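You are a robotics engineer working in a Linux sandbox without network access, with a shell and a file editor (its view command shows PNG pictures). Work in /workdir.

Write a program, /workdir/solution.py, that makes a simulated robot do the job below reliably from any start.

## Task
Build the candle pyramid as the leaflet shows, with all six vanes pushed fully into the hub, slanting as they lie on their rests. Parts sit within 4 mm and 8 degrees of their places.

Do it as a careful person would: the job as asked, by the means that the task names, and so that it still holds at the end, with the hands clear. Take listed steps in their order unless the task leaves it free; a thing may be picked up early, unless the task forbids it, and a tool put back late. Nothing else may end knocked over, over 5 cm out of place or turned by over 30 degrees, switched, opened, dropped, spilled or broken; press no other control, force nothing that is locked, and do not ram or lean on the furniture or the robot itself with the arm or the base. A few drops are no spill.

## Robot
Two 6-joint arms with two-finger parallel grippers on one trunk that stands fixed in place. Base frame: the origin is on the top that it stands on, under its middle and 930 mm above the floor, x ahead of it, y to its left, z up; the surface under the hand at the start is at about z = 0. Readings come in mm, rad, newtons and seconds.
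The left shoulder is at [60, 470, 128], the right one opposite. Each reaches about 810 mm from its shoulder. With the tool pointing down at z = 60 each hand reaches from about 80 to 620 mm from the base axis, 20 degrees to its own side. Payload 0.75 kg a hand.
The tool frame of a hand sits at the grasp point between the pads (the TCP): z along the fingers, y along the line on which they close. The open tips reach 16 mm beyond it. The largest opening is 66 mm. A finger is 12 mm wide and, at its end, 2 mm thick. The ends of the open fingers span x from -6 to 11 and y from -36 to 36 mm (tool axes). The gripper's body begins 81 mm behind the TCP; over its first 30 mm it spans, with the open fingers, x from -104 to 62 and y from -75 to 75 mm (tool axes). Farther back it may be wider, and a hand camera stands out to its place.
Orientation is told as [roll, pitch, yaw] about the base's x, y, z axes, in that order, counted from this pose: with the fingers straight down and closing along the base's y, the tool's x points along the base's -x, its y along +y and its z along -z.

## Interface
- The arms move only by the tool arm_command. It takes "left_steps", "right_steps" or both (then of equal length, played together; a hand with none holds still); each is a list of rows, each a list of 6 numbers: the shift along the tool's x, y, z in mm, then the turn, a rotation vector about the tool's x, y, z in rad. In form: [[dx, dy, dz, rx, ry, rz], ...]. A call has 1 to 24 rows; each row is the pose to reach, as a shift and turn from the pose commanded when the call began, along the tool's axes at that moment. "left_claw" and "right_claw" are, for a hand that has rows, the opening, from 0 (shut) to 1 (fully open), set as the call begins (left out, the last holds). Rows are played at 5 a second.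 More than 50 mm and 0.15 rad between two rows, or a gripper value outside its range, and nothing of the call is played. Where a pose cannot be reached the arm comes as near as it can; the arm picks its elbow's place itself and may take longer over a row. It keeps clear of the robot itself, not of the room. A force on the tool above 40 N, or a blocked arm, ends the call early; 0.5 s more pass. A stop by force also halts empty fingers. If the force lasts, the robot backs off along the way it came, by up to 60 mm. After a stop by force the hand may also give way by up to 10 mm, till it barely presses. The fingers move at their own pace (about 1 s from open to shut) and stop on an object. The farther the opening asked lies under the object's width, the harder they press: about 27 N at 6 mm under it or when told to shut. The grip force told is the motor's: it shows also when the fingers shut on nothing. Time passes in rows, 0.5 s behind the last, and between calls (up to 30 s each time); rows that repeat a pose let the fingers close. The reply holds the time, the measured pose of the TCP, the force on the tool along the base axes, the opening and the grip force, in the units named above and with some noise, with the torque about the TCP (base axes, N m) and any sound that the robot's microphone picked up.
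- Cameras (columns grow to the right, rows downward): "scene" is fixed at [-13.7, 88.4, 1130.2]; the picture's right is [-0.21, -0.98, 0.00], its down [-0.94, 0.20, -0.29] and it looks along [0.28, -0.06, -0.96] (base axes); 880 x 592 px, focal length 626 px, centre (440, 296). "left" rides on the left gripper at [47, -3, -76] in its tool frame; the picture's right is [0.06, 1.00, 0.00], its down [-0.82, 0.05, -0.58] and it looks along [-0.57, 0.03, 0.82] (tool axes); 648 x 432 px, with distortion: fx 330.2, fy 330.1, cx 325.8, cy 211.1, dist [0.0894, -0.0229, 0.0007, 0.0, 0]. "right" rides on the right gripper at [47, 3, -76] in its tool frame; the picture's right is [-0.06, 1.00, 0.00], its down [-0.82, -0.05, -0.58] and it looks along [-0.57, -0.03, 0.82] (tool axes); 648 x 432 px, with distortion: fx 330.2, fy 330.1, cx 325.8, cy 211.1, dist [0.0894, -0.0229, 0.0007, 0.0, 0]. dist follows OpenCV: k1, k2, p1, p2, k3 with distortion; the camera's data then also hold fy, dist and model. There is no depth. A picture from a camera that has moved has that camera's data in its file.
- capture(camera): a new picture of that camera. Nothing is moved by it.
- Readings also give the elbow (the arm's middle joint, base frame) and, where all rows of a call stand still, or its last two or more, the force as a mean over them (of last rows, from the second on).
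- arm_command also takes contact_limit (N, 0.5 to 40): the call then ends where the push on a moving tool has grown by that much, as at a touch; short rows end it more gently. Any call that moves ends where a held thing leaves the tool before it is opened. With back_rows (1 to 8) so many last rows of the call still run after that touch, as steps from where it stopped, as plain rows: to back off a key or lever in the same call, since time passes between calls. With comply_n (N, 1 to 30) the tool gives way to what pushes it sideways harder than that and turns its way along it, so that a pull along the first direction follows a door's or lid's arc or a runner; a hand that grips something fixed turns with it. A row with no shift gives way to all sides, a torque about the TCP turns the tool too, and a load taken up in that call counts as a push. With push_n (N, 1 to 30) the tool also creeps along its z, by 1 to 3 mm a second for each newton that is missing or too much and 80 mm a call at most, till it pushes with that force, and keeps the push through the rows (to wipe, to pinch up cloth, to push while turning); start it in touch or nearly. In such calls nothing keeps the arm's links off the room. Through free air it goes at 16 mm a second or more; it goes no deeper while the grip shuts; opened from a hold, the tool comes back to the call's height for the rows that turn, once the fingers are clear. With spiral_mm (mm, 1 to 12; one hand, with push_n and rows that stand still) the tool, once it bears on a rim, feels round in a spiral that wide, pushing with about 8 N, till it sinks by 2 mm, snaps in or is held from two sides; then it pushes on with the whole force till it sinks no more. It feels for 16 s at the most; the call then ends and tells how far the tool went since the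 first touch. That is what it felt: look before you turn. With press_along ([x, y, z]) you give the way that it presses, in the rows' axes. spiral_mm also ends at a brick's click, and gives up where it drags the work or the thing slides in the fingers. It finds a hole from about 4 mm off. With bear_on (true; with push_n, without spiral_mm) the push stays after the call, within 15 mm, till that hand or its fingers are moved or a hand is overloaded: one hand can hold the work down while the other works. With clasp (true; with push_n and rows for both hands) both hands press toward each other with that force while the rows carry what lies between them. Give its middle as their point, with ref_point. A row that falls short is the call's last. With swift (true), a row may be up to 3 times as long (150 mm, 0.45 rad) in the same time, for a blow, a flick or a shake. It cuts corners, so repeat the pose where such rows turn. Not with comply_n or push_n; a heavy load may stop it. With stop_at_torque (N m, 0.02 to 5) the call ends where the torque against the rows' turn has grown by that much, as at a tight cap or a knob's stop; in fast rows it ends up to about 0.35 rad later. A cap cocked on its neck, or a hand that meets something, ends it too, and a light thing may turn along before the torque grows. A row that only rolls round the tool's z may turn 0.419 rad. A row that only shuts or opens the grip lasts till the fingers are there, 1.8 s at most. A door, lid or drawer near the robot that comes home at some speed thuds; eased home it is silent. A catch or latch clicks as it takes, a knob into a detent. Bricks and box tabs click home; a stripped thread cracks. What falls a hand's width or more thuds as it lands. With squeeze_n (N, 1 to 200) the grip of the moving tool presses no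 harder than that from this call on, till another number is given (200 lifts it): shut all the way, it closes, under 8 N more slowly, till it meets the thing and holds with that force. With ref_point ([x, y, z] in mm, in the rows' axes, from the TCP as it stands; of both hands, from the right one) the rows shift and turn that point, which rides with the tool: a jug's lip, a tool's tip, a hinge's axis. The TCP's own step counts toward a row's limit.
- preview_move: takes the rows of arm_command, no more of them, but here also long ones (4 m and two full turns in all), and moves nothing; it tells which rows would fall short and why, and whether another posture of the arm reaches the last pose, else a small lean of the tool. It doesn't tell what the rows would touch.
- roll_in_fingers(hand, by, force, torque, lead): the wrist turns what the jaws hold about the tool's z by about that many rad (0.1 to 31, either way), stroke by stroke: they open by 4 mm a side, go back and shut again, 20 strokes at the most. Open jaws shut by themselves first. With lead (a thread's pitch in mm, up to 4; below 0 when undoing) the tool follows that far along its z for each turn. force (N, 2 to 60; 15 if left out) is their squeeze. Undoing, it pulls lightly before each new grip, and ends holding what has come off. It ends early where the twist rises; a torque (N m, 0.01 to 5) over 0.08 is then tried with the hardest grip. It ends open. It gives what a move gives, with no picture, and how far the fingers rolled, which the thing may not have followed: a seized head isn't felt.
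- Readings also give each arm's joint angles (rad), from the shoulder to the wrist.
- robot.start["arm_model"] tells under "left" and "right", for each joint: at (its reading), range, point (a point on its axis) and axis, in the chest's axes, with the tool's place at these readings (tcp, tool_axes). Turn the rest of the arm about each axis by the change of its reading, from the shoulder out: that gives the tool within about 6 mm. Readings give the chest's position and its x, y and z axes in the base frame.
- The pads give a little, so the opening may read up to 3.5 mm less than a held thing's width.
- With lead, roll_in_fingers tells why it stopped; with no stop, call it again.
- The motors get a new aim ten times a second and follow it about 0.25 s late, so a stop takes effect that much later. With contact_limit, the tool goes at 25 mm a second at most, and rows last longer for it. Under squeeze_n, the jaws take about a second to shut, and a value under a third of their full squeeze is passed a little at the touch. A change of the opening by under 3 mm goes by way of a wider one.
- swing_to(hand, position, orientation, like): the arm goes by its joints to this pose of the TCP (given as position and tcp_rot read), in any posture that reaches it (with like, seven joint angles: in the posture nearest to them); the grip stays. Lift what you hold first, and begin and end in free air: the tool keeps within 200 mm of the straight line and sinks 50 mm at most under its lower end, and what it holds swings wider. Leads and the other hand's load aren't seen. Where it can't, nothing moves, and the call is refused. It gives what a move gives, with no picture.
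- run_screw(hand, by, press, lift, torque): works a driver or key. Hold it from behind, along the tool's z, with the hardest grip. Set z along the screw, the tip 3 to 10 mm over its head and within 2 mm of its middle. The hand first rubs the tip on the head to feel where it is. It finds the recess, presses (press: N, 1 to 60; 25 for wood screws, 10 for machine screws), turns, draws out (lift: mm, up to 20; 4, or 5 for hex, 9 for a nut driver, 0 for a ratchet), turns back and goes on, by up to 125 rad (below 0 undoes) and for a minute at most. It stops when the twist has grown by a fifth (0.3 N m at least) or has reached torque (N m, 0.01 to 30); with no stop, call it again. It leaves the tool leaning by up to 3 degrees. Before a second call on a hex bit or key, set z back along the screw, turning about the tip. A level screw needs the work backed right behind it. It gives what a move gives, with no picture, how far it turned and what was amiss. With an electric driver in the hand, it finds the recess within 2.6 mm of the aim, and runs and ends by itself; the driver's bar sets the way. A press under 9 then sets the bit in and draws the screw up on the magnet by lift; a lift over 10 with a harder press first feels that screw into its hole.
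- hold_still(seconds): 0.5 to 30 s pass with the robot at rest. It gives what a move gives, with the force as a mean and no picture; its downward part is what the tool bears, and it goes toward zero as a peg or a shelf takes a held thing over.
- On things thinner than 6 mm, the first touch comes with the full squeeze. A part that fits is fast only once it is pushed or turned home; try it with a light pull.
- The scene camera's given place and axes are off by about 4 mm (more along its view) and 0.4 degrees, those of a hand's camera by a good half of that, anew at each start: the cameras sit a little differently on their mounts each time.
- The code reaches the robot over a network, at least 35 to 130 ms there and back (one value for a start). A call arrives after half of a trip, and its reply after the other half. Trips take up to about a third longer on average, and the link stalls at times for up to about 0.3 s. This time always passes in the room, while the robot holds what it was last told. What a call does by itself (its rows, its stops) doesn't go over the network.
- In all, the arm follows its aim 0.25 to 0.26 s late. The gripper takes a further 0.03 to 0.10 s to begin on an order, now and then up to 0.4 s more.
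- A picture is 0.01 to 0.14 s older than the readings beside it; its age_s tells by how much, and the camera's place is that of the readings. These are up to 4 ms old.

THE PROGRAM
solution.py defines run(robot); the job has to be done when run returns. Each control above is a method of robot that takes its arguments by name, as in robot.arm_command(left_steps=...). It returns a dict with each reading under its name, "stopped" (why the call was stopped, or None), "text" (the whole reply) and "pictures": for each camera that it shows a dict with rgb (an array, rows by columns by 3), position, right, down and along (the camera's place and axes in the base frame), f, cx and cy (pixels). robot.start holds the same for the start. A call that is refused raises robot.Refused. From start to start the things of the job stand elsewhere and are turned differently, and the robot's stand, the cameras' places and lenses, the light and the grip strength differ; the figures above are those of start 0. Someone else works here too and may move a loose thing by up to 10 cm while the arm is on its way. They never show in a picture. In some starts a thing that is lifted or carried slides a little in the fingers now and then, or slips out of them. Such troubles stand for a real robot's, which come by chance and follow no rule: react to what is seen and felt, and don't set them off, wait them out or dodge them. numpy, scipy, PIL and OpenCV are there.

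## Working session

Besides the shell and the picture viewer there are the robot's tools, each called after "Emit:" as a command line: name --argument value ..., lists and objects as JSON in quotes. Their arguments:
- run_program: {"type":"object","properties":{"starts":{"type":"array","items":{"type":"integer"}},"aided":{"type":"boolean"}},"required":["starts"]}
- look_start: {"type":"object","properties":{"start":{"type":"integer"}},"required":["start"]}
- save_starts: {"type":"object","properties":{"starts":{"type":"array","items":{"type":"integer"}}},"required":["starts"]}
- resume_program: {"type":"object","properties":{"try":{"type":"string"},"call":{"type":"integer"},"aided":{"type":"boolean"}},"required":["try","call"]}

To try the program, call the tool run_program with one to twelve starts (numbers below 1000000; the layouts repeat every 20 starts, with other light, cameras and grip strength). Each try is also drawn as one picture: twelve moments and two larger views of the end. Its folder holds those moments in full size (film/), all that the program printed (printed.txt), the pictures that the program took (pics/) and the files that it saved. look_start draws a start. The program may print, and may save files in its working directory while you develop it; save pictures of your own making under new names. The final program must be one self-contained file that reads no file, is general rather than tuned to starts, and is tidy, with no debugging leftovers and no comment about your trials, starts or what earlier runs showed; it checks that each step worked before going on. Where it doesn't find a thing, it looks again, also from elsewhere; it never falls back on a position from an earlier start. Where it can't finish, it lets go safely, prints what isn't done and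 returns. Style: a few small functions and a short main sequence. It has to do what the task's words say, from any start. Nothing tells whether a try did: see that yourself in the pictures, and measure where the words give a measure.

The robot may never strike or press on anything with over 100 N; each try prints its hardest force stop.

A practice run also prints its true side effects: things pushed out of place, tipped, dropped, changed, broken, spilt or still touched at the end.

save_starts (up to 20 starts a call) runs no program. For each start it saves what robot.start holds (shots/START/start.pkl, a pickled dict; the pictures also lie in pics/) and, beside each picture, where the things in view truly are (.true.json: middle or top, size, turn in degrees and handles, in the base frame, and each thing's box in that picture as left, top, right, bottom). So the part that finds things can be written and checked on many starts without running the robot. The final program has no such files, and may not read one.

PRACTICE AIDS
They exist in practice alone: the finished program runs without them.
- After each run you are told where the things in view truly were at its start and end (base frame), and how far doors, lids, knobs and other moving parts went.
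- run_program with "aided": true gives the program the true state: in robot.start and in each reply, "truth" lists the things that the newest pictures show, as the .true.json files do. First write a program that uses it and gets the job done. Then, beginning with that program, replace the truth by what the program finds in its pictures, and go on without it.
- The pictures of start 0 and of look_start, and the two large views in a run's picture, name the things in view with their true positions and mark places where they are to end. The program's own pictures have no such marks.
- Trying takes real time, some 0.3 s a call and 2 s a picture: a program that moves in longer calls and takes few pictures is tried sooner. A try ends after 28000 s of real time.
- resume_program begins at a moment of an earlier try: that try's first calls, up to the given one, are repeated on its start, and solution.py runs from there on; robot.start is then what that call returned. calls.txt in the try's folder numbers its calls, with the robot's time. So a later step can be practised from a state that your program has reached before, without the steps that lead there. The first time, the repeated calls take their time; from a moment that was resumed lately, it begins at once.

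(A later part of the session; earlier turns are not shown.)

Emit:
run_program --starts '[20,22,23,27,30,36]'

```text
start 20: the program ran to its end; ended at 1440 s after 1367 calls; force stops 0; side effects: none; picture: runs/016_start20/film.png
truly, at the start (base frame, mm): green turntable middle [169.0, 142.0, 77.0], turned 110.0 degrees; carol singer middle [496.0, -117.0, 42.0], turned -167.0 degrees; carol singer middle [321.0, -465.0, 30.0], turned -101.0 degrees; carol singer middle [495.0, -404.0, 42.0], turned -89.0 degrees; turned pillar middle [270.0, 285.0, 81.0], turned -90.0 degrees; turned pillar middle [330.0, 285.0, 81.0], turned -90.0 degrees; turned pillar middle [390.0, 285.0, 81.0], turned -90.0 degrees; turned pillar middle [450.0, 285.0, 81.0], turned -90.0 degrees; roof cross middle [472.0, 155.0, 18.0], turned -45.0 degrees; vane hub middle [476.0, -463.0, 20.0], turned -11.0 degrees; pyramid vane middle [259.0, -245.0, 30.0], turned -91.0 degrees; pyramid vane middle [259.0, -377.0, 30.0], turned -91.0 degrees; pyramid vane middle [329.0, -245.0, 30.0], turned -91.0 degrees; pyramid vane middle [329.0, -377.0, 30.0], turned -91.0 degrees; pyramid vane middle [399.0, -245.0, 30.0], turned -91.0 degrees; pyramid vane middle [399.0, -377.0, 30.0], turned -91.0 degrees
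truly, at the end (base frame, mm): green turntable middle [357.0, -67.0, 110.0], turned 180.0 degrees; carol singer middle [317.0, -71.0, 79.0], turned -176.0 degrees; carol singer middle [374.0, -39.0, 71.0], turned -22.0 degrees; carol singer middle [374.0, -104.0, 80.0], turned -133.0 degrees; turned pillar middle [420.0, -122.0, 87.0], turned 152.0 degrees; turned pillar middle [420.0, -1.0, 87.0], turned -45.0 degrees; turned pillar middle [300.0, -121.0, 87.0], turned 170.0 degrees; turned pillar middle [300.0, -1.0, 87.0], turned -164.0 degrees; roof cross middle [360.0, -61.0, 148.0], turned -135.0 degrees; vane hub middle [362.0, -53.0, 192.0], turned -74.0 degrees; pyramid vane middle [259.0, -246.0, 30.0], turned -91.0 degrees; pyramid vane middle [259.0, -378.0, 30.0], turned -91.0 degrees; pyramid vane middle [123.0, 4.0, 5.0], turned -30.0 degrees; pyramid vane middle [329.0, -378.0, 30.0], turned -91.0 degrees; pyramid vane middle [410.0, -11.0, 167.0], turned 41.0 degrees; pyramid vane middle [399.0, -378.0, 30.0], turned -91.0 degrees
e 4.0 rot [-0.   4.6  2.2] REJECTED
 look393 c1329 t1393 r 1.3mm 0.11d l 0.4mm 0.05d marks 0.78/408 | vane 0.51/91 d0.5,0.5 [-11.7 -21.2 166.5] tilt21.4 yaw-104.5 | hub 0.21/39 d0.5,3.0 [ -2.    6.2 157.4] tilt21.6 yaw20.8 cpu0.5
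   run_in 4 miss [-0.3 -0.8 -0.3]
 look394 c1332 t1396 r 0.6mm 0.06d l 0.5mm 0.06d marks 0.80/442 | vane 0.70/128 d0.6,0.6 [-14.9 -19.  175.2] tilt22.2 yaw-98.7 | hub 0.17/30 d0.3,1.6 [ -1.9   6.  157.6] tilt20.5 yaw21.7 cpu0.5
   run_in -3.5 miss [-0.3 -0.   0.2]
 peek395 c1335 t1399 | vane 0.72/115 d1.0,0.3 | hub 0.19/36 d6.0,1.2 => short 5.9 aside 4.6 rot [ 0.4  5.7 -0.4] REJECTED
 look396 c1338 t1400 r 1.1mm 0.13d l 0.2mm 0.03d marks 0.80/421 | vane 0.56/98 d1.0,1.8 [-10.1 -20.3 166.5] tilt21.8 yaw-100.1 | hub 0.18/33 d0.2,1.4 [ -1.8   5.9 157.6] tilt20.9 yaw23.1 cpu0.5
   run_in 4 miss [1.3 0.  0. ]
 look397 c1341 t1403 r 1.1mm 0.10d l 0.4mm 0.05d marks 0.79/433 | vane 0.84/162 d0.1,0.3 [-11.5 -19.6 174.8] tilt21.2 yaw-96.8 | hub 0.17/26 d0.8,1.2 [ -2.    6.  158.4] tilt20.0 yaw22.2 cpu0.5
   run_in -3.5 miss [0.3 0.1 0.3]
 peek398 c1344 t1406 | vane 0.84/147 d1.3,0.4 | hub 0.22/43 d1.5,1.1 => short 11.5 aside 3.1 rot [-1.3  4.8 -0.7] REJECTED
 look399 c1347 t1408 r 1.4mm 0.13d l 0.2mm 0.04d marks 0.79/434 | vane 0.56/102 d0.4,0.6 [-10.1 -21.7 167. ] tilt19.3 yaw-98.7 | hub 0.22/43 d0.4,1.6 [ -1.8   5.9 158.8] tilt21.0 yaw23.7 cpu0.6
   run_in 4 miss [-0.5  0.2  0.4]
 look400 c1350 t1411 r 0.9mm 0.15d l 0.4mm 0.07d marks 0.80/443 | vane 0.88/169 d0.2,0.9 [-12.9 -19.5 176.1] tilt22.3 yaw-96.0 | hub 0.26/46 d0.3,1.6 [ -1.9   6.2 158.8] tilt21.3 yaw24.4 cpu0.5
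   run_in -3.5 miss [ 0.   0.3 -0.6]
 peek401 c1353 t1414 | vane 0.84/146 d1.2,0.3 | hub 0.20/40 d5.2,1.3 => short 10.0 aside 7.2 rot [ 0.2  5.5 -0.8] REJECTED
 look402 c1356 t1416 r 1.6mm 0.15d l 0.1mm 0.02d marks 0.80/449 | vane 0.62/109 d0.4,1.6 [ -7.9 -23.1 165.6] tilt19.5 yaw-95.7 | hub 0.19/37 d0.3,1.8 [ -2.    6.6 158.9] tilt21.9 yaw27.4 cpu0.5
Setback: the vane does not go into its hole
== state before vane 11 call 1356 t1416
Setback: no way to put the vane in
== state before vane 11 call 1356 t1416
Setback: no way to put the vane in
== state before vane 11 call 1356 t1416
Setback: no way to put the vane in
== state before vane 11 call 1356 t1416
Setback: no way to put the vane in
Stopped: the vane step could not be finished
 look403 c1359 t1426 r 1.6mm 0.09d marks 0.00/0 | vane 0.25/30 d1.8,2.0 [-287.9   91.9   40.8] tilt0.8 yaw-28.0 cpu0.1
Not in place: 5 x vane

start 22: the program ran to its end; ended at 606 s after 449 calls; force stops 10, the hardest at 43 N; side effects: none; picture: runs/016_start22/film.png
truly, at the start (base frame, mm): green turntable middle [119.0, 195.0, 79.0], turned 88.0 degrees; carol singer middle [447.0, -384.0, 10.0], turned -170.0 degrees; carol singer middle [163.0, -229.0, 42.0], turned 7.0 degrees; carol singer middle [407.0, -155.0, 42.0], turned 147.0 degrees; turned pillar middle [220.0, 385.0, 81.0], turned -90.0 degrees; turned pillar middle [280.0, 385.0, 81.0], turned -90.0 degrees; turned pillar middle [340.0, 385.0, 81.0], turned -90.0 degrees; turned pillar middle [400.0, 385.0, 81.0], turned -90.0 degrees; roof cross middle [422.0, 255.0, 18.0], turned -45.0 degrees; vane hub middle [125.0, -308.0, 20.0], turned -45.0 degrees; pyramid vane middle [209.0, -145.0, 30.0], turned -91.0 degrees; pyramid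 vane middle [209.0, -277.0, 30.0], turned -91.0 degrees; pyramid vane middle [279.0, -145.0, 30.0], turned -91.0 degrees; pyramid vane middle [279.0, -277.0, 30.0], turned -91.0 degrees; pyramid vane middle [349.0, -145.0, 30.0], turned -91.0 degrees; pyramid vane middle [349.0, -277.0, 30.0], turned -91.0 degrees
truly, at the end (base frame, mm): green turntable middle [316.0, 51.0, 103.0], turned -3.0 degrees; carol singer middle [296.0, 19.0, 69.0], turned -90.0 degrees; turned pillar middle [376.0, -9.0, 87.0], turned 0.0 degrees; turned pillar middle [339.0, 386.0, 36.0], turned -90.0 degrees; turned pillar middle [376.0, 111.0, 87.0], turned -120.0 degrees; turned pillar middle [256.0, -8.0, 87.0], turned 165.0 degrees; roof cross middle [422.0, 255.0, 18.0], turned -45.0 degrees; vane hub middle [125.0, -308.0, 20.0], turned -45.0 degrees; pyramid vane middle [209.0, -145.0, 30.0], turned -91.0 degrees; pyramid vane middle [209.0, -277.0, 30.0], turned -91.0 degrees; pyramid vane middle [279.0, -145.0, 30.0], turned -91.0 degrees; pyramid vane middle [279.0, -277.0, 30.0], turned -91.0 degrees; pyramid vane middle [349.0, -145.0, 30.0], turned -91.0 degrees; pyramid vane middle [349.0, -277.0, 30.0], turned -91.0 degrees; long cardboard box middle [340.0, -680.0, 100.0], turned -178.0 degrees; spare bar lamp middle [128.0, 767.0, 11.0], turned -172.0 degrees
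s now the measured one ['stopped in row 2 (left hand): the force on the tool passed its limit at 41 N (the readings are from after the stop); the commanded pose is now the measured one']
Setback: the left arm was stopped: stopped in row 2 (left hand): the force on the tool passed its limit at 41 N (the readings are from after the stop); the commanded pose is now the measured one
== state before pillar 6 call 437 t584
 grasp pillar left [ 22.5 453.5   8.4] tilt74.5 yaw-100.4 az61 lean30 up cost 1.7 cpu1.1
  ! call 439 arm_command stopped in row 2 (left hand): the force on the tool passed its limit at 40 N (the readings are from after the stop); the commanded pose is now the measured one ['stopped in row 2 (left hand): the force on the tool passed its limit at 40 N (the readings are from after the stop); the commanded pose is now the measured one']
Setback: the left arm was stopped: stopped in row 2 (left hand): the force on the tool passed its limit at 40 N (the readings are from after the stop); the commanded pose is now the measured one
== state before pillar 6 call 440 t588
 grasp pillar left [ 22.5 453.5   8.4] tilt74.5 yaw-100.4 az61 lean30 up cost 1.7 cpu1.1
  ! call 442 arm_command stopped in row 2 (left hand): the force on the tool passed its limit at 42 N (the readings are from after the stop); the commanded pose is now the measured one ['stopped in row 2 (left hand): the force on the tool passed its limit at 42 N (the readings are from after the stop); the commanded pose is now the measured one']
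Setback: the left arm was stopped: stopped in row 2 (left hand): the force on the tool passed its limit at 42 N (the readings are from after the stop); the commanded pose is now the measured one
== state before pillar 6 call 443 t593
 grasp pillar left [ 22.5 453.5   8.4] tilt74.5 yaw-100.4 az61 lean30 up cost 1.7 cpu1.1
  ! call 445 arm_command stopped in row 2 (left hand): the force on the tool passed its limit at 42 N (the readings are from after the stop); the commanded pose is now the measured one ['stopped in row 2 (left hand): the force on the tool passed its limit at 42 N (the readings are from after the stop); the commanded pose is now the measured one']
Setback: the left arm was stopped: stopped in row 2 (left hand): the force on the tool passed its limit at 42 N (the readings are from after the stop); the commanded pose is now the measured one
Stopped: the pillar step could not be finished
Not in place: 1 x hub, 1 x pillar, 1 x cross, 6 x vane

start 23: the program ran to its end; ended at 970 s after 841 calls; force stops 0; side effects: none; picture: runs/016_start23/film.png
truly, at the start (base frame, mm): green turntable middle [115.0, 219.0, 79.0], turned 13.0 degrees; carol singer middle [146.0, 86.0, 30.0], turned 136.0 degrees; carol singer middle [386.0, -128.0, 22.0], turned 86.0 degrees; carol singer middle [444.0, -58.0, 42.0], turned 84.0 degrees; turned pillar middle [220.0, 385.0, 81.0], turned -90.0 degrees; turned pillar middle [280.0, 385.0, 81.0], turned -90.0 degrees; turned pillar middle [340.0, 385.0, 81.0], turned -90.0 degrees; turned pillar middle [400.0, 385.0, 81.0], turned -90.0 degrees; roof cross middle [422.0, 255.0, 18.0], turned -45.0 degrees; vane hub middle [447.0, -366.0, 20.0], turned 15.0 degrees; pyramid vane middle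 [209.0, -145.0, 30.0], turned -91.0 degrees; pyramid vane middle [209.0, -277.0, 30.0], turned -91.0 degrees; pyramid vane middle [279.0, -145.0, 30.0], turned -91.0 degrees; pyramid vane middle [279.0, -277.0, 30.0], turned -91.0 degrees; pyramid vane middle [349.0, -145.0, 30.0], turned -90.0 degrees; pyramid vane middle [349.0, -277.0, 30.0], turned -91.0 degrees
truly, at the end (base frame, mm): green turntable middle [307.0, 38.0, 115.0], turned 64.0 degrees; carol singer middle [321.0, 70.0, 77.0], turned 171.0 degrees; carol singer middle [326.0, 4.0, 82.0], turned -71.0 degrees; carol singer middle [267.0, 33.0, 84.0], turned 74.0 degrees; turned pillar middle [370.0, -20.0, 87.0], turned 1.0 degrees; turned pillar middle [370.0, 100.0, 87.0], turned -89.0 degrees; turned pillar middle [249.0, -21.0, 87.0], turned 165.0 degrees; turned pillar middle [249.0, 100.0, 87.0], turned 149.0 degrees; roof cross middle [309.0, 40.0, 148.0], turned -45.0 degrees; vane hub middle [313.0, 44.0, 197.0], turned 112.0 degrees; pyramid vane middle [209.0, -145.0, 30.0], turned -91.0 degrees; pyramid vane middle [209.0, -277.0, 30.0], turned -91.0 degrees; pyramid vane middle [279.0, -145.0, 30.0], turned -91.0 degrees; pyramid vane middle [279.0, -277.0, 30.0], turned -91.0 degrees; pyramid vane middle [73.0, 110.0, 5.0], turned -106.0 degrees; pyramid vane middle [349.0, -277.0, 30.0], turned -91.0 degrees
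 tilt11.1 yaw-16.3 cpu0.5
   run_in -3.5 miss [-3.1 -0.6  6.1]
 peek234 c815 t917 | vane 0.75/189 d0.7,0.0 | hub 0.25/41 d1.4,0.8 => short 15.1 aside 3.8 rot [-0.   6.   1.2] REJECTED
 look235 c818 t919 r 0.6mm 0.07d l 0.2mm 0.01d marks 0.89/726 | vane 0.73/205 d0.4,0.2 [-24.6 -17.4 180.8] tilt10.6 yaw-135.7 | hub 0.26/53 d0.5,3.5 [ -3.9   1.4 159.9] tilt11.4 yaw-20.5 cpu0.6
  ! call 819 arm_command None ['right hand out of reach, approached as far as the arm can: row 2 (row 2: the arm would meet the other arm; short by 9.0 mm and 0.0 rad)']
   run_in 4 miss [-8.  -6.4 26.5]
 look236 c821 t921 r 0.7mm 0.09d l 0.6mm 0.09d marks 0.93/804 | vane 0.72/198 d0.3,0.1 [-28.5 -18.3 210.2] tilt5.7 yaw-140.1 | hub 0.20/42 d0.5,2.7 [ -4.2   1.2 160.1] tilt12.4 yaw-18.1 cpu0.5
   run_in -3.5 miss [-7.1 -2.4 24.5]
 peek237 c824 t924 | vane 0.75/223 d0.7,0.2 | hub 0.23/47 d1.3,1.3 => short 22.8 aside 22.2 rot [-0.8  7.8 -1.1] REJECTED
 look238 c827 t929 r 1.0mm 0.08d l 0.1mm 0.05d marks 0.89/745 | vane 0.70/194 d0.1,0.1 [-30.  -18.  200.2] tilt10.3 yaw-136.3 | hub 0.26/48 d0.4,2.2 [ -4.    1.3 160.4] tilt13.6 yaw-18.8 cpu0.6
Setback: the vane does not go into its hole
== state before vane 10 call 827 t929
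Setback: no way to put the vane in
== state before vane 10 call 827 t929
Setback: no way to put the vane in
== state before vane 10 call 827 t929
Setback: no way to put the vane in
== state before vane 10 call 827 t929
Setback: no way to put the vane in
== state before vane 10 call 827 t929
Setback: no way to put the vane in
== state before vane 10 call 827 t929
Setback: no way to put the vane in
== state before vane 10 call 827 t929
Setback: no way to put the vane in
== state before vane 10 call 827 t929
Setback: no way to put the vane in
== state before vane 10 call 827 t929
Setback: no way to put the vane in
== state before vane 10 call 827 t929
Setback: no way to put the vane in
== state before vane 10 call 827 t929
Setback: no way to put the vane in
== state before vane 10 call 827 t929
Setback: no way to put the vane in
== state before vane 10 call 827 t929
Setback: no way to put the vane in
== state before vane 10 call 827 t929
Setback: no way to put the vane in
== state before vane 10 call 827 t929
Setback: no way to put the vane in
Stopped: the vane step could not be finished
 look239 c830 t937 r 1.3mm 0.14d marks 0.77/151 | vane 0.50/56 d2.5,4.0 [-252.5  120.1  101.5] tilt5.7 yaw-88.0 cpu0.2
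  ! call 837 arm_command None ['heard: thud']
Not in place: 6 x vane

start 27: the program ran to its end; ended at 1369 s after 1263 calls; force stops 0; side effects: none; picture: runs/016_start27/film.png
truly, at the start (base frame, mm): green turntable middle [290.0, 145.0, 94.0], turned -90.0 degrees; carol singer middle [454.0, -225.0, 42.0], turned 60.0 degrees; carol singer middle [546.0, -248.0, 22.0], turned -90.0 degrees; carol singer middle [465.0, -291.0, 42.0], turned -139.0 degrees; turned pillar middle [270.0, 285.0, 81.0], turned -90.0 degrees; turned pillar middle [330.0, 285.0, 81.0], turned -90.0 degrees; turned pillar middle [390.0, 285.0, 81.0], turned -90.0 degrees; turned pillar middle [450.0, 285.0, 81.0], turned -90.0 degrees; roof cross middle [472.0, 155.0, 18.0], turned -45.0 degrees; vane hub middle [493.0, -476.0, 20.0], turned -100.0 degrees; pyramid vane middle [259.0, -245.0, 30.0], turned -91.0 degrees; pyramid vane middle [259.0, -377.0, 30.0], turned -91.0 degrees; pyramid vane middle [329.0, -245.0, 30.0], turned -91.0 degrees; pyramid vane middle [329.0, -377.0, 30.0], turned -91.0 degrees; pyramid vane middle [399.0, -245.0, 30.0], turned -91.0 degrees; pyramid vane middle [399.0, -377.0, 30.0], turned -91.0 degrees
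truly, at the end (base frame, mm): green turntable middle [360.0, -60.0, 115.0], turned -19.0 degrees; carol singer middle [395.0, -73.0, 80.0], turned 43.0 degrees; carol singer middle [330.0, -86.0, 83.0], turned -128.0 degrees; carol singer middle [351.0, -24.0, 80.0], turned -140.0 degrees; turned pillar middle [421.0, -120.0, 87.0], turned 149.0 degrees; turned pillar middle [421.0, 0.0, 87.0], turned -63.0 degrees; turned pillar middle [301.0, -120.0, 87.0], turned 165.0 degrees; turned pillar middle [301.0, 0.0, 87.0], turned -165.0 degrees; roof cross middle [361.0, -60.0, 148.0], turned -135.0 degrees; vane hub middle [196.0, 63.0, 30.0], turned -1.0 degrees; pyramid vane middle [259.0, -245.0, 30.0], turned -91.0 degrees; pyramid vane middle [259.0, -377.0, 30.0], turned -91.0 degrees; pyramid vane middle [329.0, -245.0, 30.0], turned -91.0 degrees; pyramid vane middle [329.0, -377.0, 30.0], turned -91.0 degrees; pyramid vane middle [134.0, 62.0, 15.0], turned -179.0 degrees; pyramid vane middle [399.0, -377.0, 30.0], turned -91.0 degrees
in 4 miss [ 0.8 -0.9 -0.3]
 look359 c1220 t1318 r 0.4mm 0.13d l 0.2mm 0.03d marks 0.88/383 | vane 0.60/116 d0.2,0.1 [-81.6   7.3 196. ] tilt44.6 yaw-145.3 | hub 0.19/32 d1.1,1.4 [-52.   12.5 188.5] tilt44.3 yaw149.7 cpu0.4
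   run_in -3.5 miss [-1.1 -0.4 -0.4]
 peek360 c1223 t1321 | vane 0.80/119 d0.6,0.3 | hub 0.70/128 d11.8,3.1 => short 0.4 aside 5.8 rot [-1.2  4.8 -2.7] REJECTED
 look361 c1226 t1323 r 0.7mm 0.14d l 0.2mm 0.04d marks 0.86/382 | vane 0.71/125 d0.3,0.5 [-81.9   3.5 188.7] tilt43.7 yaw-146.8 | hub 0.13/27 d0.5,2.9 [-51.8  13.1 188.6] tilt44.5 yaw150.0 cpu0.5
   run_in 4 miss [ 0.7 -1.5 -0.7]
 look362 c1229 t1326 r 0.8mm 0.08d l 0.2mm 0.02d marks 0.86/362 | vane 0.62/116 d0.2,0.3 [-82.3   8.6 195.3] tilt45.8 yaw-145.8 | hub 0.18/32 d0.9,2.0 [-52.3  13.7 188.9] tilt45.6 yaw148.2 cpu0.4
   run_in -3.5 miss [-0.2  0.6 -0.8]
 peek363 c1232 t1329 | vane 0.74/107 d0.9,0.2 | hub 0.70/126 d11.4,2.0 => short 0.1 aside 6.1 rot [-0.6  5.2 -1.9] REJECTED
 look364 c1235 t1330 r 0.6mm 0.12d l 0.1mm 0.00d marks 0.86/373 | vane 0.63/113 d0.6,0.2 [-81.1   5.4 188.8] tilt45.4 yaw-148.1 | hub 0.12/23 d0.4,1.2 [-51.8  13.7 189. ] tilt45.6 yaw149.0 cpu0.5
   run_in 4 miss [-0.5  0.6  0.2]
 look365 c1238 t1334 r 0.6mm 0.05d l 0.1mm 0.01d marks 0.87/366 | vane 0.59/112 d0.2,0.4 [-83.8  11.8 196.3] tilt46.9 yaw-145.6 | hub 0.20/34 d1.4,3.6 [-51.4  12.9 187.9] tilt48.3 yaw146.4 cpu0.4
   run_in -3.5 miss [-0.6  0.7 -1.4]
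 peek366 c1241 t1336 | vane 0.59/65 d0.4,0.4 | hub 0.93/160 d12.2,5.1 => short -1.5 aside 1.5 rot [ 1.9  0.6 -2.8] REJECTED
 look367 c1244 t1338 r 0.6mm 0.14d l 0.1mm 0.00d marks 0.84/349 | vane 0.63/115 d0.4,0.3 [-79.3   4.8 185.4] tilt48.1 yaw-148.4 | hub 0.13/26 d0.9,1.8 [-51.7  13.4 188.7] tilt48.1 yaw148.1 cpu0.5
Setback: the vane does not go into its hole
== state before vane 10 call 1244 t1338
   run_in 12 miss [-0.8  0.2 -1.3]
 look368 c1249 t1344 r 0.6mm 0.13d l 1.4mm 0.30d marks 0.87/396 | vane 0.40/68 d1.3,1.1 [-97.6  13.2 198.8] tilt50.3 yaw-145.0 | hub 0.14/26 d0.9,5.2 [-52.2  13.6 189.3] tilt48.4 yaw155.5 cpu0.5
 look369 c1251 t1344 r 0.4mm 0.07d l 0.1mm 0.01d marks 0.86/381 | vane 0.19/34 d7.7,19.1 [-99.    6.8 193.6] tilt51.8 yaw-164.0 | hub 0.15/28 d0.7,0.7 [-52.6  13.7 189.9] tilt49.0 yaw155.9 cpu0.5
Setback: the vane was not seen in the fingers
Stopped: the vane step could not be finished
 look370 c1254 t1353 r 1.0mm 0.05d marks 0.70/202 | vane 0.75/89 d1.1,4.6 [-169.3  121.9   42.1] tilt4.4 yaw-179.1 cpu0.2
Not in place: 6 x vane

start 30: the program ran to its end; ended at 563 s after 384 calls; force stops 2, the hardest at 47 N; side effects: none; picture: runs/016_start30/film.png
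truly, at the start (base frame, mm): green turntable middle [204.0, 236.0, 84.0], turned -90.0 degrees; carol singer middle [160.0, -168.0, 30.0], turned -38.0 degrees; carol singer middle [492.0, -427.0, 10.0], turned 0.0 degrees; carol singer middle [164.0, -377.0, 10.0], turned 92.0 degrees; turned pillar middle [270.0, 335.0, 81.0], turned -90.0 degrees; turned pillar middle [330.0, 335.0, 81.0], turned -90.0 degrees; turned pillar middle [390.0, 335.0, 81.0], turned -90.0 degrees; turned pillar middle [450.0, 335.0, 81.0], turned -90.0 degrees; roof cross middle [472.0, 205.0, 18.0], turned -45.0 degrees; vane hub middle [490.0, -335.0, 32.0], turned -90.0 degrees; pyramid vane middle [259.0, -195.0, 30.0], turned -91.0 degrees; pyramid vane middle [259.0, -327.0, 30.0], turned -91.0 degrees; pyramid vane middle [329.0, -195.0, 30.0], turned -91.0 degrees; pyramid vane middle [329.0, -327.0, 30.0], turned -91.0 degrees; pyramid vane middle [399.0, -195.0, 30.0], turned -91.0 degrees; pyramid vane middle [399.0, -327.0, 30.0], turned -91.0 degrees
truly, at the end (base frame, mm): green turntable middle [360.0, -10.0, 103.0], turned -37.0 degrees; carol singer middle [326.0, -25.0, 69.0], turned -14.0 degrees; carol singer middle [492.0, -427.0, 10.0], turned 0.0 degrees; carol singer middle [164.0, -377.0, 10.0], turned 92.0 degrees; turned pillar middle [270.0, 335.0, 81.0], turned -90.0 degrees; turned pillar middle [330.0, 335.0, 81.0], turned -90.0 degrees; turned pillar middle [390.0, 335.0, 81.0], turned -90.0 degrees; turned pillar middle [450.0, 335.0, 81.0], turned -90.0 degrees; roof cross middle [472.0, 205.0, 18.0], turned -45.0 degrees; vane hub middle [490.0, -335.0, 32.0], turned -90.0 degrees; pyramid vane middle [259.0, -195.0, 30.0], turned -91.0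 degrees; pyramid vane middle [259.0, -327.0, 30.0], turned -91.0 degrees; pyramid vane middle [329.0, -195.0, 30.0], turned -91.0 degrees; pyramid vane middle [329.0, -327.0, 30.0], turned -91.0 degrees; pyramid vane middle [399.0, -195.0, 30.0], turned -91.0 degrees; pyramid vane middle [399.0, -327.0, 30.0], turned -91.0 degrees
10.0 mm and 0.035 rad)']
  ! call 364 arm_command None ["right hand out of reach, approached as far as the arm can: row 12 (row 12: the arm can't take that pose from this posture; short by 3.0 mm and 0.0 rad)"]
  ! call 365 arm_command None ["right hand out of reach, approached as far as the arm can: row 1 (row 1: the arm can't take that pose from this posture; short by 5.0 mm and 0.017 rad)"]
  ! call 366 arm_command None ["right hand out of reach, approached as far as the arm can: row 1 (row 1: the arm can't take that pose from this posture; short by 6.0 mm and 0.017 rad)"]
Setback: the right arm cannot reach
== state before singer 4 call 366 t518
 look102 c369 t518 l 3.9mm 0.39d r 1.9mm 0.54d marks 0.91/533 cpu0.2
  route cpu2.1
  ! call 370 arm_command None ['right hand out of reach, approached as far as the arm can: row 7 (row 7: joint 1 at its end (1 is at the shoulder); short by 32.0 mm and 0.052 rad)']
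 look103 c373 t530 r 1.3mm 0.04d marks 0.89/62 cpu0.1
 identify singer False [ 146.3 -350.2   20.6] tilt88.1 yaw160.0 cpu0.5
  ! call 374 arm_command None ['right hand out of reach, approached as far as the arm can: row 3 (row 3: joint 5 at its end (1 is at the shoulder); short by 15.0 mm and 0.017 rad)']
 look104 c375 t533 r 1.2mm 0.09d marks 0.94/33 cpu0.1
 identify singer True [ 106.4 -333.5   15.7] tilt68.9 yaw-20.3 cpu0.8
 grasp singer left [ 106.4 -333.5   15.7] tilt68.9 yaw-20.3 None cost inf cpu1.7
 staging 16 cpu7.5
 grasp singer left [ 106.4 -333.5   15.7] tilt68.9 yaw-20.3 None cost inf cpu3.3
Setback: no grasp for the singer
== state before singer 2 call 375 t533
 look105 c378 t533 l 0.9mm 0.10d r 0.8mm 0.16d marks 0.92/578 cpu0.3
  ! call 379 arm_command None ['right hand out of reach, approached as far as the arm can: row 1 (row 1: the arm is stretched; short by 45.0 mm and 0.087 rad)']
  ! call 380 arm_command stopped in row 9 (right hand): the force on the tool passed its limit at 40 N (the readings are from after the stop); the commanded pose is now the measured one ['stopped in row 9 (right hand): the force on the tool passed its limit at 40 N (the readings are from after the stop); the commanded pose is now the measured one']
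Setback: the right arm was stopped: stopped in row 9 (right hand): the force on the tool passed its limit at 40 N (the readings are from after the stop); the commanded pose is now the measured one
Stopped: the singer step could not be finished
Not in place: 1 x hub, 2 x singer, 4 x pillar, 1 x cross, 6 x vane

start 36: the program ran to its end; ended at 986 s after 826 calls; force stops 0; side effects: none; picture: runs/016_start36/film.png
truly, at the start (base frame, mm): green turntable middle [121.0, 88.0, 79.0], turned -8.0 degrees; carol singer middle [400.0, -253.0, 42.0], turned 32.0 degrees; carol singer middle [399.0, -172.0, 42.0], turned 118.0 degrees; carol singer middle [229.0, -364.0, 30.0], turned -30.0 degrees; turned pillar middle [220.0, 385.0, 81.0], turned -90.0 degrees; turned pillar middle [280.0, 385.0, 81.0], turned -90.0 degrees; turned pillar middle [340.0, 385.0, 81.0], turned -90.0 degrees; turned pillar middle [400.0, 385.0, 81.0], turned -90.0 degrees; roof cross middle [422.0, 255.0, 18.0], turned -45.0 degrees; vane hub middle [385.0, -384.0, 20.0], turned 161.0 degrees; pyramid vane middle [209.0, -145.0, 30.0], turned -91.0 degrees; pyramid vane middle [209.0, -277.0, 30.0], turned -91.0 degrees; pyramid vane middle [279.0, -145.0, 30.0], turned -91.0 degrees; pyramid vane middle [279.0, -277.0, 30.0], turned -91.0 degrees; pyramid vane middle [349.0, -145.0, 30.0], turned -91.0 degrees; pyramid vane middle [349.0, -277.0, 30.0], turned -91.0 degrees
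truly, at the end (base frame, mm): green turntable middle [310.0, 40.0, 103.0], turned 2.0 degrees; carol singer middle [348.0, 42.0, 69.0], turned 4.0 degrees; carol singer middle [293.0, 7.0, 69.0], turned 165.0 degrees; carol singer middle [290.0, 73.0, 69.0], turned 95.0 degrees; turned pillar middle [370.0, -20.0, 87.0], turned 0.0 degrees; turned pillar middle [250.0, 100.0, 87.0], turned -134.0 degrees; turned pillar middle [370.0, 100.0, 87.0], turned -120.0 degrees; turned pillar middle [250.0, -20.0, 87.0], turned 165.0 degrees; roof cross middle [310.0, 40.0, 148.0], turned -45.0 degrees; vane hub middle [310.0, 40.0, 186.0], turned -60.0 degrees; pyramid vane middle [209.0, -145.0, 30.0], turned -91.0 degrees; pyramid vane middle [209.0, -277.0, 30.0], turned -91.0 degrees; pyramid vane middle [279.0, -145.0, 30.0], turned -91.0 degrees; pyramid vane middle [279.0, -277.0, 30.0], turned -91.0 degrees; pyramid vane middle [74.0, -154.0, 5.0], turned 2.0 degrees; pyramid vane middle [349.0, -277.0, 30.0], turned -91.0 degrees
6 -2.1]
 look223 c790 t940 r 0.7mm 0.18d l 1.1mm 0.22d marks 0.82/405 | hub 0.95/373 d2.1,2.3 [  2.    1.7 192.9] tilt0.4 yaw177.9 cpu0.4
   run_in 4 miss [-0.3  1.1 -0. ]
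 look224 c793 t942 r 1.0mm 0.09d l 0.2mm 0.03d marks 0.82/393 | hub 0.95/362 d0.2,0.3 [  0.9   1.3 185.1] tilt0.6 yaw179.8 cpu0.4
   run_in -3.5 miss [-0.7 -0.5 -0.9]
 peek225 c796 t945 | hub 0.96/361 d0.8,0.1 => short 10.7 aside 0.5 rot [ 0.1 -0.5  0.1] 
 peek226 c799 t947 | hub 0.89/333 d0.7,0.1 => short 1.6 aside 0.3 rot [ 0.1 -0.3  0.2] 
 peek227 c802 t948 | hub 0.85/317 d1.1,0.4 => short 0.3 aside 0.8 rot [-0.6 -0.4  0.3] 
 look228 c808 t953 r 0.7mm 0.07d l 0.3mm 0.05d marks 0.81/395 | hub 0.94/374 d1.5,0.5 [  0.6   0.1 166.3] tilt0.7 yaw-179.6 cpu0.4
 judged hub True short 0.3 aside 0.3 turned 0.8
== state before vane 10 call 808 t953
 grasp vane right [  40. -130.   30.] tilt0.0 yaw-90.0 az90 lean25 dn cost 1.3 cpu0.2
 look229 c810 t956 r 2.3mm 0.14d marks 0.83/465 | vane 0.97/122 d1.1,0.8 [  39.9 -129.5   29. ] tilt0.6 yaw-90.5 cpu0.2
  gripped 6.7
Setback: no way to put the vane in
== state before vane 10 call 815 t964
Setback: no way to put the vane in
== state before vane 10 call 815 t964
Setback: no way to put the vane in
== state before vane 10 call 815 t964
Setback: no way to put the vane in
== state before vane 10 call 815 t964
Setback: no way to put the vane in
== state before vane 10 call 815 t964
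Setback: no way to put the vane in
== state before vane 10 call 815 t964
Setback: no way to put the vane in
== state before vane 10 call 815 t964
Setback: no way to put the vane in
== state before vane 10 call 815 t964
Setback: no way to put the vane in
== state before vane 10 call 815 t964
Setback: no way to put the vane in
== state before vane 10 call 815 t964
Setback: no way to put the vane in
== state before vane 10 call 815 t964
Setback: no way to put the vane in
== state before vane 10 call 815 t964
Setback: no way to put the vane in
== state before vane 10 call 815 t964
Setback: no way to put the vane in
== state before vane 10 call 815 t964
Setback: no way to put the vane in
== state before vane 10 call 815 t964
Setback: no way to put the vane in
== state before vane 10 call 815 t964
Setback: no way to put the vane in
== state before vane 10 call 815 t964
Setback: no way to put the vane in
Stopped: the vane step could not be finished
 look230 c818 t972 r 2.1mm 0.09d marks 0.00/0 | vane 0.34/50 d2.4,3.5 [-296.2 -196.6   43. ] tilt3.2 yaw1.1 cpu0.1
Not in place: 6 x vane
```

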